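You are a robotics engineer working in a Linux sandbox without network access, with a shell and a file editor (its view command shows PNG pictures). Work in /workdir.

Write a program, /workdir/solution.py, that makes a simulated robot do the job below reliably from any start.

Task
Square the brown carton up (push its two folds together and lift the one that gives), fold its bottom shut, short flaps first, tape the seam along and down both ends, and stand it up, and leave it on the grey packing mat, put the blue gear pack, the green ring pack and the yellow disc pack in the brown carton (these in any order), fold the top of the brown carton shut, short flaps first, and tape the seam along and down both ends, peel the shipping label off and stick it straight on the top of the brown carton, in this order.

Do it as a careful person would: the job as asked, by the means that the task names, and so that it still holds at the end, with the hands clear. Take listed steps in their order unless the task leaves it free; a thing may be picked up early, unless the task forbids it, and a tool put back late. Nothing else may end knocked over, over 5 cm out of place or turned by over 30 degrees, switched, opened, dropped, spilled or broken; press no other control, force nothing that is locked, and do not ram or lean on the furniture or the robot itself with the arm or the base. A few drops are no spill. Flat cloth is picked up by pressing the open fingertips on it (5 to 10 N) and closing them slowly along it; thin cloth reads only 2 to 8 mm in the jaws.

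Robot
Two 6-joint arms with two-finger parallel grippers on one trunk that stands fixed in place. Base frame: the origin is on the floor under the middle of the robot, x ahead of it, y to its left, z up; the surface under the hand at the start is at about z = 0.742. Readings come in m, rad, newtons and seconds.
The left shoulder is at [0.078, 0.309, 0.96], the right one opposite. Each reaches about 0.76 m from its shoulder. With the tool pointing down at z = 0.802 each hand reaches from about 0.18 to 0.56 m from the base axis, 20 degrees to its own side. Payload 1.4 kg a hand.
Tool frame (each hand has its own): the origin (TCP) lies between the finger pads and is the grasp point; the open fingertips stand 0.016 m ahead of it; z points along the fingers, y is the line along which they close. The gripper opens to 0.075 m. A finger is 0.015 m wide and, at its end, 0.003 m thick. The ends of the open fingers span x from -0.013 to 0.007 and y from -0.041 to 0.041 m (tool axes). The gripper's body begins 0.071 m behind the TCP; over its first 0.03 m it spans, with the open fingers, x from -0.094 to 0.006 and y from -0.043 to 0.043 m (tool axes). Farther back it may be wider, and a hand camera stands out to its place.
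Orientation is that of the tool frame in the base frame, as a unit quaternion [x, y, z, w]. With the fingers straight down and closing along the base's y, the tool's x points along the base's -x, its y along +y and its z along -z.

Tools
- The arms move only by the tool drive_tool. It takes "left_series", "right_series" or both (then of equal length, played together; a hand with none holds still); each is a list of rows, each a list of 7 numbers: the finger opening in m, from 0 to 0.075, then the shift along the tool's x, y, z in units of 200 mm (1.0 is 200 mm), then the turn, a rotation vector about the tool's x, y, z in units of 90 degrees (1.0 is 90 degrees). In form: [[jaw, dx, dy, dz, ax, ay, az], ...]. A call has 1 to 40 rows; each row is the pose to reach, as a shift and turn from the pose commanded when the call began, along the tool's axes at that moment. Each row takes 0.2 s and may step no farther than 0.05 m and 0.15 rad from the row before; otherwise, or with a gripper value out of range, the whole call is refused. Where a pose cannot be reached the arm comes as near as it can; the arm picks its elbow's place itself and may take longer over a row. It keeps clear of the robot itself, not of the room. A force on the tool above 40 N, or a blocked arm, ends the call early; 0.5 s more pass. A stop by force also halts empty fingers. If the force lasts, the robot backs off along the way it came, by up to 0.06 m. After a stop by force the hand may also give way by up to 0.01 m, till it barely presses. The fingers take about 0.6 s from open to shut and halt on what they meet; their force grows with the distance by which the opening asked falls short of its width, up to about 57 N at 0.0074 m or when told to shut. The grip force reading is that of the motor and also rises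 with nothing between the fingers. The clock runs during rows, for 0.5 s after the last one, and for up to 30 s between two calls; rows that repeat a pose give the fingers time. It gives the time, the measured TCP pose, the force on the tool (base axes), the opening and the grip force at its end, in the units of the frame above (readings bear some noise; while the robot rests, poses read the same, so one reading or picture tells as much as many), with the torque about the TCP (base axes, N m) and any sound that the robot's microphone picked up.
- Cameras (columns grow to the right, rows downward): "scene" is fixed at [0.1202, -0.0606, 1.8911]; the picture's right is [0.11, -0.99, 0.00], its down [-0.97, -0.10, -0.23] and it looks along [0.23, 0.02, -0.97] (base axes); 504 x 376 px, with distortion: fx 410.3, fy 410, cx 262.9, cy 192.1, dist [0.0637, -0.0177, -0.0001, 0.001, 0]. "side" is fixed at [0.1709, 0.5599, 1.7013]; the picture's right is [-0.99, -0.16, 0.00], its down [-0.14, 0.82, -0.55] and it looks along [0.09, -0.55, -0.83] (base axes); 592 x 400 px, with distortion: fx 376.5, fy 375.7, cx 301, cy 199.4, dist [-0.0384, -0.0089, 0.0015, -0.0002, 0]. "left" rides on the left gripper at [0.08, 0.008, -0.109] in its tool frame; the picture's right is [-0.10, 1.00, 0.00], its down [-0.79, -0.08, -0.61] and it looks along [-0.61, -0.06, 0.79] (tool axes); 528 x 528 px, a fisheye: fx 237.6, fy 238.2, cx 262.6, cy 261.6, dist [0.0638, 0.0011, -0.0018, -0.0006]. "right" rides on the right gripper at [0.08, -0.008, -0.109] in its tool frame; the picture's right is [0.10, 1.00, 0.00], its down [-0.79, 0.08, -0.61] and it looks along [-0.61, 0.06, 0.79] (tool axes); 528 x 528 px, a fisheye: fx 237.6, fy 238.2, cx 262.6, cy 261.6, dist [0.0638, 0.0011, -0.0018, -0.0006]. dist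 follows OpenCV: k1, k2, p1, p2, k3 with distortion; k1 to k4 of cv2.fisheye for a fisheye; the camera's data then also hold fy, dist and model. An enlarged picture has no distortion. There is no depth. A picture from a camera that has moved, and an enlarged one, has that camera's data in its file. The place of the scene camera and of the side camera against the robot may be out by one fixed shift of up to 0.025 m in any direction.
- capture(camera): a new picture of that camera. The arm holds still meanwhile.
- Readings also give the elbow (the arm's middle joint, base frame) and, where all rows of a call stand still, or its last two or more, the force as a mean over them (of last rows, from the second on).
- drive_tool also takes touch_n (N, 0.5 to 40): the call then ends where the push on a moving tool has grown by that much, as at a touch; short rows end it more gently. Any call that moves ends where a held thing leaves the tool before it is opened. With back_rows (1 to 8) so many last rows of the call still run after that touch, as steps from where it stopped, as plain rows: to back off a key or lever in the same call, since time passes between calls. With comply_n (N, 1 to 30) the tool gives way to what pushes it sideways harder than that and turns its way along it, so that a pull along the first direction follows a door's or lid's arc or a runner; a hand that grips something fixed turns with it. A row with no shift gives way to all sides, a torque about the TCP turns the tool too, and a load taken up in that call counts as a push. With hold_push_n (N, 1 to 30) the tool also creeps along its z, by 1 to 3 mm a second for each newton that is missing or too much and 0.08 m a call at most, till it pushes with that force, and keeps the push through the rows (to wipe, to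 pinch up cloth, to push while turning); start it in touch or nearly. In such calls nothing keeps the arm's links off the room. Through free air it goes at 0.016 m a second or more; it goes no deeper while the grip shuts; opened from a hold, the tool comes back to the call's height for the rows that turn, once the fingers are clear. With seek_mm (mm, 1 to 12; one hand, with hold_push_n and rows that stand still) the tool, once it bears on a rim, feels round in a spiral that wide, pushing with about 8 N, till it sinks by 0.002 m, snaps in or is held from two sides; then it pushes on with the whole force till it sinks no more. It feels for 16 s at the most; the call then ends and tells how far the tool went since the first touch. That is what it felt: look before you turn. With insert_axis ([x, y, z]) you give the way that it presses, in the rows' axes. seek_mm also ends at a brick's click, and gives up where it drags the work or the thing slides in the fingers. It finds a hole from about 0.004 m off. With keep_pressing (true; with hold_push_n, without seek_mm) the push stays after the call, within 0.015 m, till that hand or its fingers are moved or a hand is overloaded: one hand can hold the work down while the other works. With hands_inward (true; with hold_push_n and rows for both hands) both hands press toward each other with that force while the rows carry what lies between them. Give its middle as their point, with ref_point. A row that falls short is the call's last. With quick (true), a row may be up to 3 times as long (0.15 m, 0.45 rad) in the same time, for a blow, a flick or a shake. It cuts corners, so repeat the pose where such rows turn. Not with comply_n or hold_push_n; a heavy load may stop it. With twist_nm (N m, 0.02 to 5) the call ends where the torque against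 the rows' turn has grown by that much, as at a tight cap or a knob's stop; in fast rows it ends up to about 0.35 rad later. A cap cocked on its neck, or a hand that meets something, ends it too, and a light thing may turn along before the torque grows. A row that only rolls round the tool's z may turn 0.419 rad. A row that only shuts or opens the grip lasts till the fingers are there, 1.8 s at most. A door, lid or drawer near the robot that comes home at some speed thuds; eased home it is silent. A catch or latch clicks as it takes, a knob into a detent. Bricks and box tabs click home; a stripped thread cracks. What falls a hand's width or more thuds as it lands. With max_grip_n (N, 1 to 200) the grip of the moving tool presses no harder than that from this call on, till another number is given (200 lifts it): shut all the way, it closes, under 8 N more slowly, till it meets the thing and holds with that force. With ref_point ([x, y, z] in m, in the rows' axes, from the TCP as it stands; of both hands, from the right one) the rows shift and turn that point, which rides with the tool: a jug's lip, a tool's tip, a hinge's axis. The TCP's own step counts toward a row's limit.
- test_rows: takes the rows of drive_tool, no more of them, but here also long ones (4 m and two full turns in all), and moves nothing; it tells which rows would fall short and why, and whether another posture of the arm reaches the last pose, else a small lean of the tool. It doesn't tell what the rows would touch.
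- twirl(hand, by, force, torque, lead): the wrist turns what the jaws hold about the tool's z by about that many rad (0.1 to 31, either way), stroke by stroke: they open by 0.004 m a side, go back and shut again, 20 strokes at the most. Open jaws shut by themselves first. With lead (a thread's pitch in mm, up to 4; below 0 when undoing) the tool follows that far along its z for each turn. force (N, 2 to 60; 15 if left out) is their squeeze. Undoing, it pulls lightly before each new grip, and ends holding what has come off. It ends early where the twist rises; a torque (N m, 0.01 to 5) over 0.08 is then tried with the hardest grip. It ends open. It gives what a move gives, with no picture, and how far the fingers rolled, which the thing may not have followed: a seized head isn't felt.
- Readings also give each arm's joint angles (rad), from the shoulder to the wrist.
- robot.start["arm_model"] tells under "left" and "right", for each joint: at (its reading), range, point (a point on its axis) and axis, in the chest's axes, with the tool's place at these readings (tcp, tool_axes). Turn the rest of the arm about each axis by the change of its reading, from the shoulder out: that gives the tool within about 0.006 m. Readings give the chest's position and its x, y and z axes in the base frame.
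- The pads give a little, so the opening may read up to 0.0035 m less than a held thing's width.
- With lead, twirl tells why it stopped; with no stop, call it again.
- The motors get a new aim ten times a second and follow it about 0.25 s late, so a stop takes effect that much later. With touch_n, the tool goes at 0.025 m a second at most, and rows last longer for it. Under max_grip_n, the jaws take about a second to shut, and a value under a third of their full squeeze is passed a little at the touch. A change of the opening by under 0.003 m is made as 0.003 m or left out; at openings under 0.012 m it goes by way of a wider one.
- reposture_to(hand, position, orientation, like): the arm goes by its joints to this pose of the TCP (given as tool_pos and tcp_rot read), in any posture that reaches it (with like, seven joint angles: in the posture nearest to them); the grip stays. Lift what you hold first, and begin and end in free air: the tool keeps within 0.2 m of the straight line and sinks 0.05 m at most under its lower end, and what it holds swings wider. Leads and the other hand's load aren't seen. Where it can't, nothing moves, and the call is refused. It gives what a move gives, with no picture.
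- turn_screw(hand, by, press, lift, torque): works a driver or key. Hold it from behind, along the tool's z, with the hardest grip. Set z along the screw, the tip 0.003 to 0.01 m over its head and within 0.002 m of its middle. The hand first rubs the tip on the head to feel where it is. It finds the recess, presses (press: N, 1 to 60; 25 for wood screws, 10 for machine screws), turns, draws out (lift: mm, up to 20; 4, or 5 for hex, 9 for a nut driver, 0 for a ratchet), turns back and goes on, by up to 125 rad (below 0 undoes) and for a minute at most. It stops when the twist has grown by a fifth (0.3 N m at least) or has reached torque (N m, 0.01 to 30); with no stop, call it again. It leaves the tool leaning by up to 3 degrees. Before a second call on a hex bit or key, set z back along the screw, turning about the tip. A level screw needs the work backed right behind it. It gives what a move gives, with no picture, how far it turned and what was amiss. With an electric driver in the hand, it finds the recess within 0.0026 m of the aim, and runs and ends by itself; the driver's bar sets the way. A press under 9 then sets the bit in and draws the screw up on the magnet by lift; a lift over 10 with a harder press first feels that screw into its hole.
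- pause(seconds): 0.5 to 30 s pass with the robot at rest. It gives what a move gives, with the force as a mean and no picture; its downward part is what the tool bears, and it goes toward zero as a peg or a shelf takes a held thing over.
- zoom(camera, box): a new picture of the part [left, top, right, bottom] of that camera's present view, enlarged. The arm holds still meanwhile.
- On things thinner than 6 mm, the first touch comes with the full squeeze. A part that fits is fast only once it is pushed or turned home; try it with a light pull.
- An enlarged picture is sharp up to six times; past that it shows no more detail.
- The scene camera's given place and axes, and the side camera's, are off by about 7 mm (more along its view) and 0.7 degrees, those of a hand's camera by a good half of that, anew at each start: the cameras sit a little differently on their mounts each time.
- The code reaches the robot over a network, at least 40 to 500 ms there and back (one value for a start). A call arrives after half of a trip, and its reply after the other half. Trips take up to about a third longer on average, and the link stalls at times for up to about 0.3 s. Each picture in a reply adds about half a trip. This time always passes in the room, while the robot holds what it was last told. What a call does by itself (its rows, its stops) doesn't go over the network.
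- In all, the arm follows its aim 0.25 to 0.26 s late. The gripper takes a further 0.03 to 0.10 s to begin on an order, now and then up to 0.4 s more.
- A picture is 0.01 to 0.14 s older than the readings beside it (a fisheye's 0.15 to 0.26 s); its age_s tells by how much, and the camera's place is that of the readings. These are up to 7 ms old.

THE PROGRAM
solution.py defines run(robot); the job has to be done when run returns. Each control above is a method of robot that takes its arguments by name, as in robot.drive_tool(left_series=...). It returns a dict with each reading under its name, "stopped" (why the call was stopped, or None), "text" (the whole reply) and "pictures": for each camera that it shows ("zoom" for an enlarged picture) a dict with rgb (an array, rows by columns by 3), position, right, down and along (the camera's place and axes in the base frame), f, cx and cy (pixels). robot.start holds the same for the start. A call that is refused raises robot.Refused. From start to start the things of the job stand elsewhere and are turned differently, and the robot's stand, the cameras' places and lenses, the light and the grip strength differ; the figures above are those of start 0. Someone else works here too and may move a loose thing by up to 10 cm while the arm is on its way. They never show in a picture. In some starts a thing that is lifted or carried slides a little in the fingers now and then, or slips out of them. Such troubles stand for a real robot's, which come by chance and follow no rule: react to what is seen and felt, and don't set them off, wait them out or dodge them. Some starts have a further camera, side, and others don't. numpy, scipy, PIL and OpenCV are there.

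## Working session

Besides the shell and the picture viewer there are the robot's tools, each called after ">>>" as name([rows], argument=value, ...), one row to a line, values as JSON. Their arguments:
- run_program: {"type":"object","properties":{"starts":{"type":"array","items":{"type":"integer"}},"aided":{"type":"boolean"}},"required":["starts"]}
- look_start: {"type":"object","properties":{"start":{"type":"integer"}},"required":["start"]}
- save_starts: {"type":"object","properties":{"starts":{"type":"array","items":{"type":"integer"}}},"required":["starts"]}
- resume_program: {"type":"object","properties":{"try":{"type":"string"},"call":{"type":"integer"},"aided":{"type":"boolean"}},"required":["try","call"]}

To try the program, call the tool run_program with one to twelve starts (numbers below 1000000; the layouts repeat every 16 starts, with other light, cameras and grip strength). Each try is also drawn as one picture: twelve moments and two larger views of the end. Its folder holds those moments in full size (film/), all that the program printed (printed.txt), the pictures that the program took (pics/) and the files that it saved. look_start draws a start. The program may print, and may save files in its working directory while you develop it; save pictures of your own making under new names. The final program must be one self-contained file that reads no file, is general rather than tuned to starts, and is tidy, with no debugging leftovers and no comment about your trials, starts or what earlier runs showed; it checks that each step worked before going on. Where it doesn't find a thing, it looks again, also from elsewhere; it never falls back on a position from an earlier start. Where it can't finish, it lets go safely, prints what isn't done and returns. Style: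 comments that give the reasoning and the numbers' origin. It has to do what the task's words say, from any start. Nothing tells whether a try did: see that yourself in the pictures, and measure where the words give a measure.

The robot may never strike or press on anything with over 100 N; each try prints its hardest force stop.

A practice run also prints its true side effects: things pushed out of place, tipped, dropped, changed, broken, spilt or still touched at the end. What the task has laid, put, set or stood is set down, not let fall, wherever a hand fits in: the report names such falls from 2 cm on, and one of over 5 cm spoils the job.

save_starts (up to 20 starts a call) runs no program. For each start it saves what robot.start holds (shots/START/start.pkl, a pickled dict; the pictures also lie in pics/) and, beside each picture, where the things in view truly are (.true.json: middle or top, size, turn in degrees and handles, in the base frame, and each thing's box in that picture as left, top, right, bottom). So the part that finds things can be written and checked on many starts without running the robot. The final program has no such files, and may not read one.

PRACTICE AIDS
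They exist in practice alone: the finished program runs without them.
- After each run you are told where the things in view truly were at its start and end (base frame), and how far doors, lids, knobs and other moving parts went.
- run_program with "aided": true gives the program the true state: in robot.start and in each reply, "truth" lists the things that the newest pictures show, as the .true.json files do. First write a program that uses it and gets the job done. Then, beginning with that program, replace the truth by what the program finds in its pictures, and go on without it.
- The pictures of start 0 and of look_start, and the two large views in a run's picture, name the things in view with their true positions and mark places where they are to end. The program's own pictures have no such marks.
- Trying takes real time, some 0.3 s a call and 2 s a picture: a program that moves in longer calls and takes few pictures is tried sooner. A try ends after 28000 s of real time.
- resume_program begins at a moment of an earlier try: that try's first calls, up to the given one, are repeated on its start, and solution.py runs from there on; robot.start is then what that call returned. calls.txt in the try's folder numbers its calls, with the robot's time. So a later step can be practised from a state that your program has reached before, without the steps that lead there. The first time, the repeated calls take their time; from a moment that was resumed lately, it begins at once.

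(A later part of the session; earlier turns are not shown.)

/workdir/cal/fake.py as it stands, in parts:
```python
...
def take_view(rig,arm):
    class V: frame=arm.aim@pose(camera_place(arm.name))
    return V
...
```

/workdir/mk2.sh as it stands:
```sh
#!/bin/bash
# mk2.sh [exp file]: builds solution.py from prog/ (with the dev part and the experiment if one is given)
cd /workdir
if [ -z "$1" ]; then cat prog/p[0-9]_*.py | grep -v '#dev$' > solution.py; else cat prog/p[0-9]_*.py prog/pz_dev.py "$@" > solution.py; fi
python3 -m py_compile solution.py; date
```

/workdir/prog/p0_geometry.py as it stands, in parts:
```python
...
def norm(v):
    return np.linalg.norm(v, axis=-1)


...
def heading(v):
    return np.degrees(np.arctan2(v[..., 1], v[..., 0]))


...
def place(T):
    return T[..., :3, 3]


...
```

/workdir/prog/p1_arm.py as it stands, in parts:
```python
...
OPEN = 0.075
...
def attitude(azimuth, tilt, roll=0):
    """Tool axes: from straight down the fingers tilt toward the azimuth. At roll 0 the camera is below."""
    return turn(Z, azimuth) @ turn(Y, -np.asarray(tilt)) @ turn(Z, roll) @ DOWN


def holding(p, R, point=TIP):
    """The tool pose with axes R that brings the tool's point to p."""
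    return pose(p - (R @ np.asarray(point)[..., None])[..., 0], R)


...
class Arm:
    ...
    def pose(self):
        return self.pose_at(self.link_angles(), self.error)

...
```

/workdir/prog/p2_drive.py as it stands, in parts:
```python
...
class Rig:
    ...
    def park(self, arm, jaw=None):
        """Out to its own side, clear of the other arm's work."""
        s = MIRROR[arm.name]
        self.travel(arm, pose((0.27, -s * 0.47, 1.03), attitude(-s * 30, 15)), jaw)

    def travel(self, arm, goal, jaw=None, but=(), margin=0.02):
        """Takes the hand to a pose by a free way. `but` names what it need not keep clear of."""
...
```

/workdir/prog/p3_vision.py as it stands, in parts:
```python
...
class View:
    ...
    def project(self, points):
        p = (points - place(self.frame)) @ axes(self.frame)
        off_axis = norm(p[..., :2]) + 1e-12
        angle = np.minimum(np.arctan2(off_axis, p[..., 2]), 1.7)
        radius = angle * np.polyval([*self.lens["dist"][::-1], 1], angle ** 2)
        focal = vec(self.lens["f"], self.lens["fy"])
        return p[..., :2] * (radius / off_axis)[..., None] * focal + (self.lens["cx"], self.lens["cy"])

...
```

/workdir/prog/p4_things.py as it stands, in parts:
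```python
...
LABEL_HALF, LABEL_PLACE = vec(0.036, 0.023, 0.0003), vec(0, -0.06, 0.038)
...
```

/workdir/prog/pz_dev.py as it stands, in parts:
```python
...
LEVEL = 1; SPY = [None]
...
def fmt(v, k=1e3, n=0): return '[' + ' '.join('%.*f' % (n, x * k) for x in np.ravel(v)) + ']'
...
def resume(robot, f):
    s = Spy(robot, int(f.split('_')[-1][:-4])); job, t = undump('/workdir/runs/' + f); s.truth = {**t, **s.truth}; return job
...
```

>>> run_program(starts=[22,18,21], aided=true)

```text
start 22: the program ran to its end; ended at 187 s after 88 calls; force stops 0; side effects: none; picture: runs/067_start22/film.png
truly, at the start (base frame, m): grey packing mat top [0.385, -0.25, 0.742], turned -90.0 degrees; blue gear pack middle [0.365, 0.194, 0.754], turned -23.0 degrees; brown carton inside top [0.38, -0.178, 0.82], turned -172.0 degrees; green ring pack middle [0.233, 0.035, 0.755], turned -68.0 degrees; yellow disc pack middle [0.452, 0.069, 0.754], turned 3.0 degrees; shipping label middle [0.55, 0.064, 0.815], turned -101.0 degrees; brown carton left wall middle [0.42, -0.217, 0.75], turned to 2.0 degrees (shut 90.0, open 0.0); brown carton left bottom flap middle [0.409, -0.133, 0.75], turned to 0.0 degrees (shut 90.0, open 0.0); brown carton left top flap middle [0.432, -0.302, 0.75], turned to 0.0 degrees (shut 90.0, open 0.0); brown carton front bottom flap middle [0.374, -0.134, 0.744], turned to 0.0 degrees (shut 90.0, open 0.0); brown carton front top flap middle [0.397, -0.31, 0.744], turned to 0.0 degrees (shut 90.0, open 0.0); brown carton back wall middle [0.237, -0.242, 0.753], turned to 178.0 degrees (shut 90.0, open 0.0); brown carton back bottom flap middle [0.225, -0.154, 0.753], turned to 0.0 degrees (shut 90.0, open 0.0); brown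 carton back top flap middle [0.249, -0.33, 0.753], turned to 0.0 degrees (shut 90.0, open 0.0); brown carton right bottom flap middle [0.191, -0.163, 0.746], turned to -0.0 degrees (shut 90.0, open 0.0); leaflet middle [0.707, -0.406, 0.873], turned -94.0 degrees
truly, at the end (base frame, m): brown carton middle [0.336, -0.167, 0.868], turned -83.0 degrees; grey packing mat top [0.385, -0.25, 0.742], turned -90.0 degrees; blue gear pack middle [0.365, 0.194, 0.754], turned -23.0 degrees; brown carton inside top [0.412, -0.158, 0.913], turned -83.0 degrees; green ring pack middle [0.233, 0.035, 0.755], turned -68.0 degrees; yellow disc pack middle [0.452, 0.069, 0.754], turned 3.0 degrees; shipping label middle [0.55, 0.064, 0.815], turned -101.0 degrees; brown carton right bottom flap middle [0.426, -0.276, 0.953], turned to -1.0 degrees (shut 90.0, open 0.0); brown carton front bottom flap middle [0.336, -0.167, 0.957], turned to 0.1 degrees (shut 90.0, open 0.0); brown carton back bottom flap middle [0.489, -0.162, 0.957], turned to 1.1 degrees (shut 90.0, open 0.0); brown carton left bottom flap middle [0.399, -0.054, 0.953], turned to 0.0 degrees (shut 90.0, open 0.0); brown carton right wall middle [0.426, -0.276, 0.868], turned to 84.6 degrees (shut 90.0, open 0.0); brown carton back wall middle [0.489, -0.162, 0.868], turned to 95.4 degrees (shut 90.0, open 0.0); brown carton left wall middle [0.399, -0.053, 0.868], turned to 84.6 degrees (shut 90.0, open 0.0); brown carton right top flap middle [0.426, -0.275, 0.784], turned to 0.1 degrees (shut 90.0, open 0.0); brown carton front top flap middle [0.336, -0.167, 0.78], turned to 0.4 degrees (shut 90.0, open 0.0)
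truly, parts that move: brown carton left wall turns from 90 (shut) to 0 (open) degrees: 2 at the start, 2 to 135 on the way, 84.6 at the end; brown carton left bottom flap turns from 90 (shut) to 0 (open) degrees: 0 at the start, 0 to 0.1 on the way, 0 at the end; brown carton left top flap turns from 90 (shut) to 0 (open) degrees: 0 at the start, 0 to 11.2 on the way, 1.2 at the end; brown carton front bottom flap turns from 90 (shut) to 0 (open) degrees: 0 at the start, -0.2 to 3.5 on the way, 0.1 at the end; brown carton front top flap turns from 90 (shut) to 0 (open) degrees: 0 at the start, 0 to 0.4 on the way, 0.4 at the end; brown carton back wall turns from 90 (shut) to 0 (open) degrees: 178 at the start, 45 to 178 on the way, 95.4 at the end; brown carton back bottom flap turns from 90 (shut) to 0 (open) degrees: 0 at the start, -20.7 to 8.7 on the way, 1.1 at the end; brown carton back top flap turns from 90 (shut) to 0 (open) degrees: 0 at the start, -6.7 to 3.4 on the way, 1.1 at the end
carton 0.98; gun 0.55; feeder 0.65; blue pack 0.65; green pack 0.84; yellow pack 0.65;   saw 27 carton 0.98 [310 -230 823] yaw -172.6 [2 0 0 0 -0 0 0 -0 -0] moved [0 0 0]
== found at call 27, t 42, real 68
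slide goal [427 -233 742]
  saw 40 carton 0.94 [424 -231 821] yaw -132.1 [2 1 1 -1 -0 2 1 -0 -0] moved [-2 2 1]
      err [-0.1 -0.3 0.9] 0.1 bbf=-0 fbf=-0 lbf=0 rbf=-0 btf=0 ftf=0 ltf=0 rtf=0 bw=178 lw=2 rw=2
  saw 54 carton 0.92 [430 -228 821] yaw -96.9 [2 0 1 -1 -1 1 1 -1 -1] moved [3 5 0]
      err [-1.7 0.1 -0.0] 0.3 bbf=-0 fbf=0 lbf=0 rbf=-0 btf=0 ftf=0 ltf=0 rtf=0 bw=178 lw=2 rw=2
== slid at call 54, t 101, real 145
   watch 67 r[-12 -9 5][-14 -15 26] l[4 -1 2][-2 0 10] bbf=-0 fbf=3 lbf=0 rbf=-1 btf=-7 ftf=0 ltf=11 rtf=0 bw=45 lw=135 rw=135
  saw 73 carton 0.82 [445 -159 822] yaw -95.6 [84 2 -1 -2 -1 1 0 -2 1] moved [7 3 1]
      err [-0.7 -0.2 0.8] 0.5 bbf=-0 fbf=-0 lbf=0 rbf=-1 btf=-1 ftf=0 ltf=11 rtf=0 bw=96 lw=84 rw=84
== squared at call 73, t 146, real 213
stand goal [420 -159 742]
   watch 80 r[-0 -1 -3][-4 -1 -4] bbf=-7 fbf=0 lbf=0 rbf=-1 btf=-1 ftf=0 ltf=1 rtf=0 bw=99 lw=81 rw=81
   watch 82 r[-7 1 7][-6 -2 1] bbf=9 fbf=0 lbf=0 rbf=-1 btf=3 ftf=0 ltf=1 rtf=0 bw=95 lw=85 rw=85
  saw 88 carton 0.70 [412 -165 870] yaw -83.4 [84 1 2 1 -2 -0 0 -1 0] moved [-8 -6 2]
      err [-0.3 -0.7 1.7] -0.2 bbf=1 fbf=0 lbf=0 rbf=-1 btf=1 ftf=0 ltf=1 rtf=0 bw=95 lw=85 rw=85
== stood at call 88, t 187, real 275

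start 18: the program ran to its end; ended at 175 s after 80 calls; force stops 0; side effects: none; picture: runs/067_start18/film.png
truly, at the start (base frame, m): brown carton middle [0.45, -0.28, 0.744], turned -101.0 degrees; grey packing mat top [0.385, -0.3, 0.742], turned -90.0 degrees; blue gear pack middle [0.442, -0.063, 0.755], turned -12.0 degrees; brown carton inside top [0.406, -0.272, 0.82], turned -101.0 degrees; green ring pack middle [0.429, 0.231, 0.755], turned 88.0 degrees; yellow disc pack middle [0.406, 0.057, 0.754], turned 133.0 degrees; shipping label middle [0.552, -0.006, 0.815], turned -116.0 degrees; brown carton left bottom flap middle [0.373, -0.23, 0.75], turned to 0.0 degrees (shut 90.0, open 0.0); brown carton front bottom flap middle [0.363, -0.263, 0.744], turned to 0.0 degrees (shut 90.0, open 0.0); brown carton left wall middle [0.457, -0.246, 0.75], turned to 2.0 degrees (shut 90.0, open 0.0); brown carton back bottom flap middle [0.334, -0.41, 0.753], turned to 0.0 degrees (shut 90.0, open 0.0); brown carton right bottom flap middle [0.331, -0.446, 0.746], turned to -0.0 degrees (shut 90.0, open 0.0); brown carton back wall middle [0.421, -0.427, 0.753], turned to 178.0 degrees (shut 90.0, open 0.0); brown carton left top flap middle [0.54, -0.262, 0.75], turned to 0.0 degrees (shut 90.0, open 0.0); brown carton front top flap middle [0.537, -0.297, 0.744], turned to 0.0 degrees (shut 90.0, open 0.0); brown carton right wall middle [0.415, -0.462, 0.746], turned to 2.0 degrees (shut 90.0, open 0.0)
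truly, at the end (base frame, m): brown carton middle [0.336, -0.208, 0.868], turned -84.0 degrees; grey packing mat top [0.385, -0.3, 0.742], turned -90.0 degrees; blue gear pack middle [0.445, -0.054, 0.755], turned -11.0 degrees; brown carton inside top [0.412, -0.2, 0.913], turned -84.0 degrees; green ring pack middle [0.429, 0.231, 0.755], turned 88.0 degrees; yellow disc pack middle [0.406, 0.057, 0.754], turned 133.0 degrees; shipping label middle [0.552, -0.006, 0.815], turned -116.0 degrees; brown carton front bottom flap middle [0.336, -0.208, 0.957], turned to 0.1 degrees (shut 90.0, open 0.0); brown carton left bottom flap middle [0.401, -0.097, 0.953], turned to 0.5 degrees (shut 90.0, open 0.0); brown carton right bottom flap middle [0.425, -0.32, 0.953], turned to -1.3 degrees (shut 90.0, open 0.0); brown carton back bottom flap middle [0.489, -0.208, 0.957], turned to 0.9 degrees (shut 90.0, open 0.0); brown carton left wall middle [0.401, -0.097, 0.868], turned to 83.5 degrees (shut 90.0, open 0.0); brown carton right wall middle [0.425, -0.319, 0.868], turned to 83.5 degrees (shut 90.0, open 0.0); brown carton back wall middle [0.49, -0.208, 0.868], turned to 96.5 degrees (shut 90.0, open 0.0); brown carton left top flap middle [0.401, -0.098, 0.784], turned to 1.4 degrees (shut 90.0, open 0.0); brown carton front top flap middle [0.336, -0.208, 0.78], turned to 0.5 degrees (shut 90.0, open 0.0)
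truly, parts that move: brown carton left bottom flap turns from 90 (shut) to 0 (open) degrees: 0 at the start, -0.5 to 0.7 on the way, 0.5 at the end; brown carton front bottom flap turns from 90 (shut) to 0 (open) degrees: 0 at the start, -0.1 to 6.4 on the way, 0.1 at the end; brown carton left wall turns from 90 (shut) to 0 (open) degrees: 2 at the start, 2 to 83.5 on the way, 83.5 at the end; brown carton back bottom flap turns from 90 (shut) to 0 (open) degrees: 0 at the start, -15.9 to 8.6 on the way, 0.9 at the end; brown carton right bottom flap turns from 90 (shut) to 0 (open) degrees: -0 at the start, -2.7 to -0 on the way, -1.3 at the end; brown carton back wall turns from 90 (shut) to 0 (open) degrees: 178 at the start, 45 to 178 on the way, 96.5 at the end; brown carton left top flap turns from 90 (shut) to 0 (open) degrees: 0 at the start, 0 to 1.4 on the way, 1.4 at the end; brown carton front top flap turns from 90 (shut) to 0 (open) degrees: 0 at the start, 0 to 0.5 on the way, 0.5 at the end
carton 0.76; gun 0.63; feeder 0.72; blue pack 0.89; green pack 0.72; yellow pack 0.41;   saw 31 carton 0.86 [435 -357 821] yaw -101.5 [2 -0 -0 0 -1 -0 0 0 -1] moved [0 0 0]
      err [-0.9 -0.1 0.6] -0.1 bbf=0 fbf=0 lbf=0 rbf=-0 btf=0 ftf=0 ltf=0 rtf=-0 bw=178 lw=2 rw=2
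== found at call 31, t 55, real 82
slide goal [428 -287 742]
   plan l slide the carton -0.18 [23 24 96] 0:j6+ 1:j6+ 4:j6+
   plan l slide the carton -0.02 [-39 36 -83] 4:blue0#42=1 6:j6-
   plan l slide the carton -0.21 [30 27 88] 0:j6+ 1:j6+ 4:j6+
  saw 45 carton 0.91 [430 -290 821] yaw -96.5 [3 -0 -0 -0 -1 -0 0 -0 -0] moved [2 -3 0]
      err [-1.0 0.8 0.3] -0.1 bbf=0 fbf=-0 lbf=-0 rbf=-0 btf=0 ftf=0 ltf=0 rtf=-0 bw=178 lw=2 rw=2
== slid at call 45, t 85, real 121
   watch 59 r[-6 -10 7][-11 -12 22] l[3 -1 4][-2 2 11] bbf=0 fbf=6 lbf=1 rbf=-3 btf=-7 ftf=0 ltf=0 rtf=-0 bw=45 lw=37 rw=135
  saw 65 carton 0.75 [443 -222 821] yaw -96.1 [84 -0 -1 -3 1 0 -1 -2 0] moved [5 2 1]
      err [-1.9 -0.4 0.5] 0.3 bbf=0 fbf=-0 lbf=0 rbf=-1 btf=-1 ftf=0 ltf=0 rtf=-0 bw=97 lw=83 rw=83
== squared at call 65, t 131, real 190
stand goal [420 -213 742]
   watch 72 r[2 2 -1][-4 -0 -3] bbf=-4 fbf=0 lbf=0 rbf=-1 btf=-1 ftf=0 ltf=1 rtf=-0 bw=98 lw=82 rw=82
   watch 74 r[-4 2 5][-6 -0 1] bbf=9 fbf=0 lbf=0 rbf=-1 btf=4 ftf=0 ltf=1 rtf=-0 bw=96 lw=84 rw=84
  saw 80 carton 0.84 [415 -212 869] yaw -84.1 [83 -1 -2 0 0 1 -1 -1 1] moved [-5 0 1]
      err [0.4 -1.0 0.9] 0.2 bbf=1 fbf=0 lbf=0 rbf=-1 btf=1 ftf=0 ltf=1 rtf=-0 bw=96 lw=84 rw=84
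== stood at call 80, t 174, real 254

start 21: the program ran to its end; ended at 166 s after 73 calls; force stops 0; side effects: none; picture: runs/067_start21/film.png
truly, at the start (base frame, m): brown carton middle [0.535, -0.275, 0.744], turned -90.0 degrees; grey packing mat top [0.535, -0.35, 0.742], turned -90.0 degrees; blue gear pack middle [0.576, -0.059, 0.754], turned 70.0 degrees; brown carton inside top [0.49, -0.275, 0.82], turned -90.0 degrees; green ring pack middle [0.374, -0.03, 0.755], turned 34.0 degrees; yellow disc pack middle [0.514, 0.106, 0.754], turned 22.0 degrees; shipping label middle [0.631, -0.04, 0.815], turned -90.0 degrees; brown carton front bottom flap middle [0.446, -0.275, 0.744], turned to 0.0 degrees (shut 90.0, open 0.0); brown carton left bottom flap middle [0.45, -0.24, 0.75], turned to 0.0 degrees (shut 90.0, open 0.0); brown carton back bottom flap middle [0.446, -0.425, 0.753], turned to 0.0 degrees (shut 90.0, open 0.0); brown carton right bottom flap middle [0.45, -0.46, 0.746], turned to -0.0 degrees (shut 90.0, open 0.0); brown carton left wall middle [0.535, -0.24, 0.75], turned to 2.0 degrees (shut 90.0, open 0.0); brown carton back wall middle [0.535, -0.425, 0.753], turned to 178.0 degrees (shut 90.0, open 0.0); brown carton right wall middle [0.535, -0.46, 0.746], turned to 2.0 degrees (shut 90.0, open 0.0); brown carton left top flap middle [0.62, -0.24, 0.75], turned to 0.0 degrees (shut 90.0, open 0.0); brown carton front top flap middle [0.624, -0.275, 0.744], turned to 0.0 degrees (shut 90.0, open 0.0)
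truly, at the end (base frame, m): brown carton middle [0.343, -0.257, 0.866], turned -84.0 degrees; grey packing mat top [0.535, -0.35, 0.742], turned -90.0 degrees; blue gear pack middle [0.576, -0.059, 0.754], turned 70.0 degrees; brown carton inside top [0.419, -0.248, 0.912], turned -84.0 degrees; green ring pack middle [0.374, -0.03, 0.755], turned 34.0 degrees; yellow disc pack middle [0.514, 0.106, 0.754], turned 22.0 degrees; shipping label middle [0.631, -0.04, 0.815], turned -90.0 degrees; brown carton back bottom flap middle [0.495, -0.26, 0.957], turned to 0.9 degrees (shut 90.0, open 0.0); brown carton front bottom flap middle [0.342, -0.257, 0.955], turned to -0.1 degrees (shut 90.0, open 0.0); brown carton left bottom flap middle [0.406, -0.147, 0.952], turned to 0.1 degrees (shut 90.0, open 0.0); brown carton right bottom flap middle [0.431, -0.369, 0.952], turned to 1.1 degrees (shut 90.0, open 0.0); brown carton back wall middle [0.496, -0.26, 0.868], turned to 97.8 degrees (shut 90.0, open 0.0); brown carton left wall middle [0.408, -0.147, 0.867], turned to 82.2 degrees (shut 90.0, open 0.0); brown carton right wall middle [0.432, -0.369, 0.867], turned to 82.2 degrees (shut 90.0, open 0.0); brown carton left top flap middle [0.409, -0.148, 0.783], turned to 1.2 degrees (shut 90.0, open 0.0); brown carton back top flap middle [0.498, -0.26, 0.78], turned to -1.1 degrees (shut 90.0, open 0.0)
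truly, parts that move: brown carton front bottom flap turns from 90 (shut) to 0 (open) degrees: 0 at the start, -0.1 to 0.9 on the way, -0.1 at the end; brown carton left bottom flap turns from 90 (shut) to 0 (open) degrees: 0 at the start, 0 to 0.1 on the way, 0.1 at the end; brown carton back bottom flap turns from 90 (shut) to 0 (open) degrees: 0 at the start, -16.9 to 7.7 on the way, 0.9 at the end; brown carton right bottom flap turns from 90 (shut) to 0 (open) degrees: -0 at the start, -0 to 1.1 on the way, 1.1 at the end; brown carton left wall turns from 90 (shut) to 0 (open) degrees: 2 at the start, 2 to 83.7 on the way, 82.2 at the end; brown carton back wall turns from 90 (shut) to 0 (open) degrees: 178 at the start, 45 to 178 on the way, 97.8 at the end; brown carton right wall turns from 90 (shut) to 0 (open) degrees: 2 at the start, 2 to 135 on the way, 82.2 at the end; brown carton left top flap turns from 90 (shut) to 0 (open) degrees: 0 at the start, 0 to 1.3 on the way, 1.2 at the end
carton 0.81; gun 0.69; feeder 0.70; blue pack 0.97; green pack 0.99; yellow pack 0.66;   saw 27 carton 0.92 [535 -351 822] yaw -90.3 [2 -0 -0 -0 -1 0 -1 -0 -0] moved [0 0 0]
      err [0.4 -0.3 1.0] 0.1 bbf=0 fbf=0 lbf=0 rbf=-0 btf=0 ftf=0 ltf=0 rtf=-0 bw=178 lw=2 rw=2
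== found at call 27, t 46, real 72
slide goal [482 -336 742]
  saw 41 carton 0.89 [483 -334 821] yaw -96.2 [2 -1 -0 -1 -0 -0 -1 -0 -1] moved [1 2 0]
      err [-1.5 -0.2 -0.1] 0.2 bbf=0 fbf=0 lbf=0 rbf=-0 btf=0 ftf=0 ltf=0 rtf=-0 bw=178 lw=2 rw=2
== slid at call 41, t 80, real 113
   watch 53 r[-10 -0 9][-7 -12 17] l[3 -2 1][-2 2 9] bbf=0 fbf=0 lbf=0 rbf=1 btf=-2 ftf=0 ltf=0 rtf=-0 bw=45 lw=32 rw=135
  saw 59 carton 0.80 [499 -258 821] yaw -92.2 [84 -2 1 1 -1 0 1 -1 1] moved [9 9 0]
      err [-0.7 -0.2 0.4] 0.1 bbf=0 fbf=-0 lbf=0 rbf=1 btf=-1 ftf=0 ltf=1 rtf=-0 bw=96 lw=84 rw=84
== squared at call 59, t 124, real 181
stand goal [420 -261 742]
   watch 65 r[0 2 -3][-5 -1 -4] bbf=-5 fbf=-0 lbf=0 rbf=1 btf=-1 ftf=0 ltf=1 rtf=-0 bw=98 lw=82 rw=82
   watch 67 r[-0 3 -0][-5 -1 -0] bbf=8 fbf=-0 lbf=0 rbf=1 btf=-1 ftf=0 ltf=1 rtf=-0 bw=98 lw=82 rw=82
  saw 73 carton 0.76 [419 -258 869] yaw -84.2 [82 -0 1 1 -0 1 1 -2 1] moved [-1 3 2]
      err [0.0 1.0 2.6] 0.1 bbf=1 fbf=-0 lbf=0 rbf=1 btf=-1 ftf=0 ltf=1 rtf=-0 bw=98 lw=82 rw=82
== stood at call 73, t 166, real 243
```

```bash
cd /workdir; cat src/geo0.py | sed -n 1,200p; cat src/steps0.py; for e in 28 31; do echo "#### e$e"; cat exp/e$e.py; done
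```

```text
def line(a, b, n, r): return [(*(V(*a) + (V(*b) - V(*a)) * u), r) for u in np.linspace(0, 1, n)]
def finger_balls(g, s):
    y = lambda d: s * (g / 2 + d)
    return (line((.005, y(.002), .006), (.007, y(.002), -.05), 5, .002) + line((-.015, y(.002), .004), (-.09, y(.002), -.05), 6, .002)
            + line((.004, y(.006), .003), (.006, y(.033), -.05), 5, .002) + line((-.015, y(.006), .003), (-.06, y(.033), -.05), 5, .002)
            + line((0, y(.026), -.062), (-.092, y(.026), -.062), 5, .012))
def hand_balls(h, g):
    b = finger_balls(g, 1) + finger_balls(g, -1)
    for y in (-.033, 0, .033): b += line((-.002, y, -.08), (-.086, y, -.08), 4, .012)
    b += line((-.044, 0, -.115), (-.044, 0, -.175), 3, .033) + line((0, 0, -.12), (.06, 0, -.115), 4, .009) + [(.08, -SGN[h] * .008, -.109, .018)]
    return np.array(b)
def balls(h, T, g):
    q, m = ik(h, T); B = hand_balls(h, g).copy(); B[:, :3] = app(T, B[:, :3])
    _, (p1, p2, p3, p4) = fk(h, q, True); yaw = Rz(SGN[h] * q[0])
    x4 = yaw @ Ry(q[1] + q[2] + q[3] - math.pi) @ X; up = yaw @ Ry(q[1] + q[2] - math.pi / 2) @ Z
    A = line(p4 + x4 * .04, p4 + x4 * .075, 2, .034) + line(p3, p3 + x4 * .06, 2, .036) + line(p2 + up * .06, p3, 6, .036) + line(p1 * .5 + p2 * .5, p2, 3, .045)
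    return np.vstack([B, A]), m
def box(c, half, R=np.eye(3)): return (np.asarray(c, float), np.asarray(half, float), R)
def gap_to(B, boxes):
    out = {}
    for n, (c, half, R) in boxes.items():
        d = np.abs((B[:, :3] - c) @ R) - half
        out[n] = float((np.linalg.norm(np.maximum(d, 0), axis=1) + np.minimum(d.max(1), 0) - B[:, 3]).min())
    return out
def gap_between(A, B): return float((np.linalg.norm(A[:, None, :3] - B[None, :, :3], axis=2) - A[:, None, 3] - B[None, :, 3]).min())
def gun_boxes(G):
    R = G[:3, :3]
    return {'handle': box(app(G, V(-.088, -.017, 0)), (.065, .011, .016), R), 'roll': box(app(G, V(.034, .008, 0)), (.05, .05, .029), R), 'head': box(app(G, V(.12, -.04, 0)), (.032, .024, .029), R)}
def world(truth):
    m = V(*truth['grey packing mat']['top'])
    W = {'bar': box((.06, 0, .86), (.12, .42, .033)), 'table': box((m[0] + .2, 0, .7), (.435, 1, .042)),
         'leaflet': box((m[0] + .33, m[1] - .15, .87), (.005, .21, .16), rot(Y, 30))}
    W.update(gun_boxes(pose(V(m[0] - .016, m[1] - .341, .769), rot(Z, 10))))
    for n, t in truth.items():
        if n.endswith('pack'): W[n.split()[0]] = box(t['centre'], V(*t['size']) / 2, rot(Z, t['yaw']))
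    t = truth['shipping label']; R = rot(Z, t['yaw'])
    W['feeder'] = box(V(*t['centre']) + R @ V(0, .06, -.0375), (.06, .059, .0375), R)
    return W
def check(h, T, g, W):
    B, m = balls(h, T, g); d = gap_to(B, W); k = sorted(d, key=d.get)[:3]
    return 'm%.2f ' % m + ' '.join('%s %.0f' % (n, d[n] * 1000) for n in k)
def load_truth(s):
    import glob, json
    T = {}
    for f in glob.glob('/workdir/shots/%d/pics/*.true.json' % s):
        d = json.load(open(f))
        for t in (d if isinstance(d, list) else d.get('things', d)): T[t['name']] = t
    return T
def flat_frame(truth):
    i = truth['brown carton inside']; R = rot(Z, i['yaw']); p = V(*i['top']) + R @ V(0, .045, 0); p[2] = .742
    return pose(p, R), i['yaw']
ROLLER = V(.140, -.0505, 0)
def gun_pose(p, t, pitch):
    c, s = math.cos(math.radians(pitch)), math.sin(math.radians(pitch))
    u = -t * c - Z * s; v = -t * s + Z * c; R = np.column_stack([u, v, np.cross(u, v)])
    return pose(p - R @ ROLLER, R)
def glide(b, h, T, n=8, **kw):
    qa, qb = ik(h, b.des[h])[0], ik(h, T)[0]
    return b.go(**{h: [fk(h, qa + (qb - qa) * u) for u in np.linspace(0, 1, n + 1)[1:]]}, **kw)
def claw(A, th, psi=20):
    Rr = rot(-A, th); z = A * math.cos(math.radians(psi)) + Rr @ np.cross(Z, A) * math.sin(math.radians(psi))
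    return aim(z, y=Rr @ Z)
def rclaw(A, th, psi=40):
    Rr = rot(-A, th); z = -A * math.cos(math.radians(psi)) + Rr @ np.cross(Z, A) * math.sin(math.radians(psi))
    return aim(z, x=-A)
def pinch(yaw,cen,th,lead,psi=10,roll=-90,a0=0.02,d=.052,up=0,half=.1245):
    Rc=rot(Z,yaw)@rot(-X,th); s,c=math.sin(math.radians(th)),math.cos(math.radians(th))
    Fl=pose(V(cen[0],cen[1],.742+half*s+.077*c+up),Rc)@pose(V(0,-.051,.076),rot(-X,lead))
    return Fl@pose(V(a0,-d,0),ori(90+psi,90,roll))
def long_pose(C, yaw, s, th, zh=.1775, a0=-.02, r=.053, extra=0):
    t=math.radians(th); n=V(0,-math.cos(t),math.sin(t)); d=V(0,math.sin(t),math.cos(t))
    off=.005+extra+(0 if s>0 else max(0,math.tan(math.radians(46-th)))*(.075-r))
    p=V(0,-.0765,zh)+d*r+n*off; p[1]*=s; n[1]*=s; p[0]=a0-s*(.008+.03*np.clip((th-40)/50,0,1))
    return put(app(C,p),ori(yaw+45,58,0) if s>0 else ori(yaw+135,42,0)), -C[:3,:3]@n
def carton_boxes(C, zh, short=(90,90), long=(0,0)):
    R=C[:3,:3]; W={'body':box(app(C,V(0,0,zh/2)),(.112,.078,zh/2),R)}
    for s,t,n in ((1,long[0],'ff'),(-1,long[1],'bf')):
        Q=rot(-X*s,t); W[n]=box(app(C,V(0,-s*.0765,zh)+Q@V(0,0,.0375)),(.108,.002,.0375),R@Q)
    for s,t,n in ((1,short[0],'lf'),(-1,short[1],'rf')):
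        Q=rot(Y*s,t); W[n]=box(app(C,V(-s*.111,0,zh-.004)+Q@V(0,0,.0375)),(.002,.072,.0375),R@Q)
    return W
def hook(C, s, R, th, zh, a0, d=.028, lift=0):
    """finger edge across the free edge of long flap s (1 front, -1 back); returns pose, contact point (tool), inward direction"""
    inw=C[:3,1]*s; sy=np.sign((R@Y)@(inw-Z))
    at=V(.006,sy*(.003+.47*d),.016-d); tip=V(.006,sy*.003,.016); w=R@(at-tip); nu=math.degrees(math.atan2(w[2],w@inw)); L=math.hypot(w[2],w@inw)
    t=math.radians(th); H=app(C,V(a0,-s*.0765,zh)); dirn=inw*math.sin(t)+Z*math.cos(t); n=Z*math.sin(t)-inw*math.cos(t)
    if th<90-nu: p=H+dirn*.075+n*.002
    else: p=H+dirn*(.075-L)+n*.002+inw*(w@inw)+Z*w[2]
    return put(p+Z*lift,R,at), at, inw, nu

def see(b, cam='scene', n=0):
    b.cap(cam); b.angles(); t = b.truth['brown carton']
    print('    carton', t['centre'], t['yaw'], t['tilt'], t['foot_top_z'], )
def square(b):
    C, yaw = flat_frame(b.truth); P = lambda a, bb, z=0: app(C, V(a, bb, z)); A, B = C[:3, 0], C[:3, 1]
    RL = ori(yaw+90-28,45,-90); aL = V(0.006,-0.003,0.016)
    RR = ori(yaw+90+40,45,-90); aR = V(0.0,-0.039,0.016)
    b.go(left=put(P(0.015,-0.14,0.1),RL,aL), right=put(P(0.285,-0.03,0.08),RR,aR), jl=0, jr=0.075, quiet=True)
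    zl = floor(b,'left',P(0.015,-0.145),RL,aL)-0.742
    b.go(left=put(P(0.015,-0.145,zl+0.025),RL,aL), quiet=True)
    servo(b,'left',put(P(0.015,-0.142,zl+0.0045),RL,aL),aL,axes=(2,),tol=0.001,quiet=True)
    b.go(left=shifted(b.des['left'],B*0.03),step=0.004,quiet=True)
    b.go(left=shifted(b.des['left'],V(0,0,-0.006)),fl=V(0,0,-8),n=4,hold=1,quiet=True)
    b.cap('scene'); C, yaw = flat_frame(b.truth); A, B = C[:3, 0], C[:3, 1]
    zr = floor(b,'right',P(0.285,-0.03),RR,aR)-0.742
    b.go(right=put(P(0.285,-0.03,zr+0.003),RR,aR), quiet=True)
    b.go(right=put(P(0.248,-0.03,zr+0.003),RR,aR),step=0.004,quiet=True)
    def arc(aa, **kw): b.go(right=[put(P(0.11,-0.03,0)+rot(B,-a)@A*(0.138-min(a,90)*0.0002)+Z*zr,RR,aR) for a in aa],quiet=True,**kw)
    arc(range(10,50,10),step=0.005); see(b)
    arc(range(50,145,10),step=0.008,hold=8); see(b)
    arc(range(130,55,-10),step=0.01,hold=1); see(b)
    b.go(left=shifted(b.des['left'],Z*0.02-B*0.03),right=shifted(b.des['right'],A*0.03),fl=V(0,0,0),quiet=True)

def box_frame(b):
    """centre of the standing carton on the rim plane is not known from one entry: front wall middle + half width"""
    t=b.truth['brown carton']; R=rot(Z,t['yaw']); p=V(*t['centre'])+R@V(0,.0765,0); p[2]=.742
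    return pose(p,R), t['yaw']
def get_gun(b, G0):
    Tg=put(V(-.045,-.017,-.018),ori(0,10,180)); Tu=put(V(-.06,-.017,-.018),ori(0,25,0))
    G1=pose(V(.45,-.541,.769),rot(Z,45)); b.at['right']=TIP
    b.go(right=put(V(.42,-.40,.98),ori(0,45,0)),jr=.06,quiet=True); glide(b,'right',shifted(G0@Tu,Z*.08),quiet=True)
    b.go(right=G0@Tu,step=0.015,hold=1,quiet=True); b.go(jr=0,hold=3,quiet=True)
    b.mass['right']=(0.38,app(inv(Tu),V(0.01,0,0)))
    b.go(right=[shifted(G0@Tu,Z*.025),shifted(G1@Tu,Z*.025),G1@Tu],step=0.01,hold=1,quiet=True)
    b.mass['right']=(0,TIP); b.go(jr=.06,hold=3,quiet=True); b.go(right=shifted(G1@Tu,Z*.08),quiet=True)
    glide(b,'right',shifted(G1@Tg,Z*.08),quiet=True); b.cap('scene'); t=b.truth['red tape gun']
    G1=pose(V(*t['centre']),rot(Z,t['yaw']))
    b.go(right=shifted(G1@Tg,Z*.03),quiet=True); b.go(right=G1@Tg,step=0.01,hold=1,quiet=True); b.go(jr=0,hold=3)
    b.mass['right']=(0.38,app(inv(Tg),V(0.01,0,0))); b.mem['Tg']=Tg; b.mem['G1']=G1
    b.go(right=shifted(G1@Tg,Z*.1),step=0.015,hold=1,quiet=True)
    b.at['right']=app(inv(Tg),ROLLER)
def fold_long(b, h, s, daz, tilt, a0, zh, look=True):
    b.cap('scene'); C, yaw = box_frame(b); R=ori(yaw+daz,tilt,0)
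    H=lambda t,lift=0: hook(C,s,R,t,zh,a0,d=.024,lift=lift)[0]; _,b.at[h],inw,nu=hook(C,s,R,0,zh,a0)
    def F(t):
        n=math.radians(min(nu,90-t)); f=.38/(.075*math.sin(math.radians(t+nu))) if t<90-nu else 7.5
        return f*(inw*math.sin(n)-Z*math.cos(n))
    k='fl' if h=='left' else 'fr_'
    b.go(**{h:H(0,.04)},quiet=True); b.go(**{h:H(0,.002)},step=.01,hold=1,quiet=True); b.go(**{k:F(0)*.7},n=2,quiet=True)
    for ths in ((5,15,30),(45,60),(75,92)):
        b.go(**{h:[H(t) for t in ths],k:[F(t) for t in ths]},step=0.008,hold=1)
        if look: see(b); b.cap('side')
    b.go(**{h:[H(70),H(45,.005),H(35,.035)],k:[-Z*3,Z*0,Z*0]},quiet=True); see(b)
def roll(b, a, z, ph, nd, N, k=(1,1), n=3, say=True):
    """roller to (a,z) in the box frame; nd: surface normal's angle from +a toward up; N push"""
    C=b.mem['C']; A,B=C[:3,0],C[:3,1]; nn=A*math.cos(math.radians(nd))+Z*math.sin(math.radians(nd)); t=np.cross(nn,B)
    D=b.mem.setdefault('D',np.zeros(3)); p=app(C,V(a,0,z))
    r=b.go(right=gun_pose(p,-A,ph)@b.mem['Tg'],fr_=D-nn*N+t*b.mem.get('pull',0),n=n,step=.008,quiet=True)
    e=app(b.T['right'],b.at['right'])-p; q=app(inv(C),p+e)
    D-=110*(k[0]*t*(e@t)+k[1]*B*(e@B))+(110*nn*(e@nn) if N==0 else 0)
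    er=np.degrees(logR(b.T['right'][:3,:3]@b.des['right'][:3,:3].T))@C[:3,:3]
    if say: print('  roll %.0f %.0f p%.0f ->'%(a*1e3,z*1e3,ph),(q*1e3).round(),'rot',er.round(),'D',(D@C[:3,:3]).round(1),'felt',(b.felt('right')@C[:3,:3]).round())
    return q
#### e28

def run(robot):
    b = Bot(robot); b.cap('scene')
    C, yaw = box_frame(b); A, B = C[:3, 0], C[:3, 1]; P=lambda a,bb,z: app(C,V(a,bb,z))
    b.at['right']=b.at['left']=V(.006,0,.016)
    def fl(s,th,r=.06,off=0.003):
        t=math.radians(th); n=V(-math.cos(t),0,math.sin(t)); d=V(math.sin(t),0,math.cos(t))
        p=V(-.111,0,.1735)+d*r+n*off; p[0]*=s
        return put(app(C,p),ori(yaw+(0 if s>0 else 170),min(40,170-th) if s>0 else min(25,165-th),0),V(.006,0,.016))
    def up(): b.go(left=[fl(1,t) for t in (120,90,50)],right=[fl(-1,t) for t in (120,90,50)],quiet=True); see(b)
    b.go(left=fl(1,50),right=fl(-1,50),quiet=True)
    b.go(left=[fl(1,t) for t in (70,90,110,125)],right=[fl(-1,t) for t in (70,90,110,125)],step=0.008,hold=1); see(b)
    robot.pause(seconds=8); see(b); up()
    b.go(left=[fl(1,t) for t in (70,90,110,125,140,155)],right=[fl(-1,t) for t in (70,90,110,125,140,155)],step=0.008,hold=1); see(b); b.cap('side')
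    b.go(fl=-A*4,fr_=A*4,n=2,hold=1); see(b)
    b.go(fl=A*0,fr_=A*0,quiet=True); up(); b.cap('side')
#### e31

def run(robot):
    b = Bot(robot); b.cap('scene')
    C, yaw = box_frame(b); A, B = C[:3, 0], C[:3, 1]; P=lambda a,bb,z: app(C,V(a,bb,z))
    b.go(left=put(P(-.06,-.02,.275),ori(yaw,60,0)),right=put(P(.09,0,.28),ori(yaw+150,50,0)),quiet=True)
    b.go(right=put(P(.17,0,.28),ori(yaw+135,50,0)),quiet=True)
    fold_long(b,'left',1,-18,65,-.03,.1775)
    b.go(left=put(P(-.17,-.02,.28),ori(yaw,60,0)),quiet=True,jl=.075)
    fold_long(b,'right',-1,150,58,.02,.1775)
    b.go(right=put(P(.17,0,.28),ori(yaw+135,50,0)),quiet=True); see(b)
    C, yaw = box_frame(b); A, B = C[:3, 0], C[:3, 1]; b.mem['C']=C; b.at['left']=V(.006,0,.016)
    b.go(left=[put(P(-.07,0,z),ori(yaw,55,0),V(.006,0,.016)) for z in (.26,.22,.181)],fl=[Z*0,-Z*6,-Z*10],step=.01,hold=1); see(b)
    b.go(fl=-Z*16,n=2,hold=1); see(b); b.cap('side')
    get_gun(b,pose(V(.469,-.541,.769),rot(Z,10)))
    glide(b,'right',gun_pose(P(.2,0,.15),-A,95)@b.mem['Tg'],hold=1); see(b); b.show('gun')
```

```bash
cd /workdir; for e in 34 35 38 39 40 41; do echo "#### e$e"; cat exp/e$e.py; done; ls start0 start0/pics
```

```text
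#### e34

def run(robot):
    b = Bot(robot); b.cap('scene'); b.cap('side')
    C, yaw = box_frame(b); A, B = C[:3, 0], C[:3, 1]; P=lambda a,bb,z: app(C,V(a,bb,z)); Tg=b.mem['Tg']; b.mem['C']=C
    def look(a=.1,z=.16): b.zoom_at('side',P(a,0,z),.25); b.angles()
    for i in range(3): roll(b,.14,.125,100,0,0)
    roll(b,.126,.125,100,0,3); b.mem['pull']=2
    for z in (.14,.155,.17,.18): q=roll(b,.124,z,100,0,3)
    look()
    roll(b,.120,.189,97,30,3); roll(b,.112,.193,92,60,3); roll(b,.10,.193,85,90,4); look()
    for a,ph in ((.085,78),(.07,70),(.05,65),(.03,60),(.01,60)): roll(b,a,.193,ph,90,6)
    look(.06); b.cap('left'); see(b)
#### e35

def run(robot):
    b = Bot(robot); b.cap('scene'); b.cap('side')
    C=b.mem['C']; yaw=-77; A, B = C[:3, 0], C[:3, 1]; P=lambda a,bb,z: app(C,V(a,bb,z)); Tg=b.mem['Tg']
    def look(a=-.1,z=.16,cam='left'): b.cap(cam); b.zoom_at(cam,P(a,0,z),.25); b.angles()
    roll(b,-.0,.193,60,90,6)
    b.go(fl=Z*0,n=2,quiet=True); b.go(left=shifted(b.des['left'],-A*.06+Z*.02),quiet=True); see(b)
    b.go(left=put(P(-.2,-.17,.2),ori(yaw+60,65,0)),quiet=True)
    for a,ph in ((-.02,60),(-.045,60),(-.07,60),(-.09,60),(-.105,60)): roll(b,a,.193,ph,90,6)
    look(); see(b)
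    roll(b,-.12,.193,60,90,2); b.mem['D'][2]=0
    for a in (-.14,-.16,-.17): roll(b,a,.191,60,90,0)
    look(-.13); see(b)
    for ph in (80,100): roll(b,-.17,.191,ph,90,0,n=5); look(-.13)
    see(b)
#### e38

def run(robot):
    b = Bot(robot); b.cap('scene')
    C=b.mem['C']; yaw=-77; A, B = C[:3, 0], C[:3, 1]; P=lambda a,bb,z: app(C,V(a,bb,z)); Tg=b.mem['Tg']
    b.go(left=[put(P(-.35,-.02,.22),ori(yaw+45,55,0)),put(P(-.30,-.07,.12),ori(yaw+20,60,0))],quiet=True,jl=.075); b.cap('left')
    def look(a=-.13,z=.16,cam='left'): b.zoom_at(cam,P(a,0,z),.2)
    b.mem['pull']=0; b.mem['D']=V(0,0,1.)
    for a,z,ph in ((-.16,.19,80),(-.155,.17,65),(-.148,.145,62),(-.14,.135,62),(-.14,.135,72),(-.14,.135,82),(-.14,.135,90),(-.14,.135,97)):
        roll(b,a,z,ph,90,0,n=4)
        if z<.16: look()
    see(b)
    roll(b,-.16,.15,90,90,0); look(); roll(b,-.18,.2,80,90,0); look();roll(b,-.18,.28,80,90,0); look(); see(b); b.zoom_at('side',P(-.11,0,.16),.25)
#### e39

def run(robot):
    b = Bot(robot); b.cap('scene')
    C=b.mem['C']; yaw=-77; A, B = C[:3, 0], C[:3, 1]; P=lambda a,bb,z: app(C,V(a,bb,z)); Tg=b.mem['Tg']
    Lw=[put(V(.40,.30,1.12),ori(-20,50,0)),put(P(-.2,-.06,.42),ori(yaw+44,50,0)),put(P(-.05,-.06,.30),ori(yaw+44,42,0)),put(P(-.05,-.055,.195),ori(yaw+44,40,0))]
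    b.at['left']=TIP
    b.go(left=Lw[0],quiet=True,jl=0)
    b.mem['pull']=0; b.mem['D']=V(0,0,1.)
    for a,z,ph in ((-.16,.19,70),(-.155,.185,40),(-.15,.175,12),(-.145,.17,12)): roll(b,a,z,ph,90,0,n=4)
    b.go(left=Lw[1:]); b.go(left=shifted(Lw[-1],-Z*.017),fl=-Z*9,n=5,hold=2); see(b); b.cap('side')
    def look(): b.zoom_at('side',P(-.11,0,.16),.25)
    roll(b,-.13,.168,12,90,0); roll(b,-.124,.168,12,180,2); see(b); roll(b,-.124,.168,12,180,4); see(b); look()
    for z in (.16,.15,.14,.13,.12): roll(b,-.124,z,15,180,4.5); see(b)
    look()
    roll(b,-.135,.12,15,180,0); b.go(left=Lw[-1],fl=Z*0,quiet=True); b.go(left=Lw[-2::-1]); see(b)
    for ph in (35,50,62,75): roll(b,-.14,.115,ph,180,0)
    roll(b,-.17,.2,75,90,0); roll(b,-.17,.3,75,90,0); see(b); look(); 
    b.go(left=[put(P(-.35,-.02,.22),ori(yaw+45,55,0)),put(P(-.30,-.07,.12),ori(yaw+20,60,0))],quiet=True,jl=.075); b.cap('left'); b.zoom_at('left',P(-.11,0,.15),.2)
#### e40

def run(robot):
    b = Bot(robot); b.cap('scene')
    Tg=b.mem['Tg']; G1=b.mem['G1']
    b.go(fr_=Z*0,quiet=True); C=b.mem['C']; b.go(right=gun_pose(app(C,V(.22,0,.25)),-C[:3,0],80)@Tg,quiet=True); glide(b,'right',shifted(G1@Tg,Z*.11),n=12,quiet=True); b.go(right=shifted(G1@Tg,Z*.04))
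    b.go(right=shifted(G1@Tg,-Z*.002),step=.008,hold=1); b.mass['right']=(0,TIP); b.go(jr=.06,hold=3); b.go(right=shifted(G1@Tg,Z*.1),quiet=True)
    b.cap('scene'); print(G1); b.show('gun'); C,yaw=box_frame(b); A,B=C[:3,0],C[:3,1]
    RL=ori(yaw+15,50,90); RR=ori(yaw+150,50,-135)
    b.at['left']=contact(RL,-A); b.at['right']=contact(RR,A)
    S=lambda K,off=0,dz=0: dict(left=shifted(squeeze_pose(K,-1,RL,off),Z*dz),right=shifted(squeeze_pose(K,1,RR,off),Z*dz))
    glide(b,'right',S(C,.05,.03)['right'],jr=0,quiet=True); glide(b,'left',S(C,.05,.03)['left'],jl=0,quiet=True)
    b.go(**S(C,.012),hold=1); b.go(**S(C,0),step=.005,fl=A*1,fr_=-A*1,quiet=True); b.go(fl=A*5,fr_=-A*5,n=3,hold=1); see(b); b.cap('side')
    b.go(**S(roll_frame(C,0,.07),0,.002),step=.01,hold=1); see(b)
    for t in (15,30,45,60,75,90):
        b.go(**S(roll_frame(C,t,.07+t*.0004),0,-.005),step=.008,hold=1); see(b); b.cap('side')
    K=roll_frame(C,90,.07+.036); b.go(fl=A*0,fr_=A*0,n=2,quiet=True); b.go(**S(K,.04,.01),quiet=True); b.go(**S(K,.06,.08),quiet=True); see(b); b.show('carton inside')
#### e41

def resync(b,h,T=None):
    T=b.T[h] if T is None else T
    b.take(b.robot.reposture_to(hand=h, position=T[:3, 3].tolist(), orientation=Rot.from_matrix(T[:3, :3]).as_quat().tolist()))
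    b.cmd[h]=b.des[h]=T.copy(); b.fr[h]=np.zeros(6); b.push[h]=np.zeros(3); b.save()
def weigh(b,h):
    T=b.des[h]; f=[]
    for d in (.03,0,.03,0):
        b.go(**{h:shifted(T,Z*d)},step=.01,hold=2,quiet=True); f.append(b.F[h][2])
    return np.mean(f)
def run(robot):
    b = Bot(robot); b.cap('scene'); t=b.truth['brown carton']; yaw=t['yaw']; c0=V(*t['centre'][:2]); c1=V(.43,-.14); B=rot(Z,yaw)@Y
    b.at['right']=V(0,0,0)
    b.go(left=put(V(.36,.2,.95),ori(-20,25,0)),quiet=True)
    T0=pinch(yaw,c0,0,15,psi=0,half=.053)
    resync(b,'right',shifted(b.T['right'],V(-.06,-.03,.02)))
    b.go(right=shifted(b.des['right'],V(-.12,0,0)),jr=.06,quiet=True); glide(b,'right',shifted(T0,-B*0.07+Z*0.01),quiet=True)
    b.go(right=shifted(T0,-B*0.04-Z*0.005),quiet=True); b.go(right=shifted(T0,-Z*0.005),step=0.01,hold=1)
    b.go(right=T0,jr=0,n=3,hold=2); b.cap('side')
    for th,lead,u,up in ((20,20,.1,.015),(40,15,.5,.02),(60,5,.9,.02),(75,0,1,.015),(90,-5,1,0)):
        b.go(right=pinch(yaw+(-55-yaw)*u,c0*(1-u)+c1*u,th,lead,psi=0,half=.053,up=up),step=0.012,hold=1,quiet=True); see(b)
    b.go(jr=0.04,hold=3); b.go(right=shifted(b.des['right'],Z*.06),quiet=True); glide(b,'right',put(V(.33,-.36,.98),ori(0,25,0)),quiet=True); see(b); b.cap('side'); b.show('inside')
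    b.at['left']=TIP
    for n,y in (('blue gear pack',5),('green ring pack',-27),('yellow disc pack',-14)):
        p=V(*b.truth[n]['centre']); T=put(p,ori(y,15 if n[0]=='b' else 0,0),V(0,0,.006))
        glide(b,'left',shifted(T,Z*.06),jl=.075,quiet=True); w0=weigh(b,'left')
        b.go(left=T,step=.015,hold=1,quiet=True); b.go(jl=0,hold=3,max_grip_n=25); b.go(left=shifted(T,Z*.06),step=.015,quiet=True); w1=weigh(b,'left')
        print(n,w0,w1,w1-w0)
        b.go(left=T,step=.015,hold=1,quiet=True); b.go(jl=.075,hold=3,quiet=True,max_grip_n=200); b.go(left=shifted(T,Z*.06),quiet=True)
    b.go(left=put(V(.36,.25,.95),ori(-20,25,0)),quiet=True); b.cap('scene')
start0:
pics

start0/pics:
000_left.json
000_left.png
000_right.json
000_right.png
000_scene.json
000_scene.png
000_side.json
000_side.png
```

```bash
cd /workdir; cat > exp/f5.py <<'EOF'

def run(robot):
    global LEVEL; LEVEL=2
    rig=resume(robot,'067_start22/state_27.pkl'); carton,gun,feeder=rig.things[:3]; L,R=rig.arms
    print([ (k,v) for k,v in SPY[0].truth.items() if 'label' in k])
    rig.park(R)
    F=feeder.pose@pose(LABEL_PLACE); print(fmt(place(F)),heading(F[:3,0]))
    def zoom(arm,p,size):
        v=take_view(rig,arm); px=v.project(p); d=norm(p-place(v.frame)); h=max(v.lens['f']*size/d/2,30)
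        rig.robot.zoom(camera=arm.name,box=[int(px[0]-h),int(px[1]-h),int(px[0]+h),int(px[1]+h)]); return v
    yaw=heading(F[:3,1])
    for az,tilt,d in ((0,45,.1),(-50,50,.08),(-75,55,.08)):
        try:
            rig.travel(L,holding(place(F)+Z*.03-attitude(yaw+az,tilt)@Z*d,attitude(yaw+az,tilt)),OPEN); zoom(L,place(F),.16)
        except Mishap as e: print(e)
EOF
./mk2.sh exp/f5.py
```

```text
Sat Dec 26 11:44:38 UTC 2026
```

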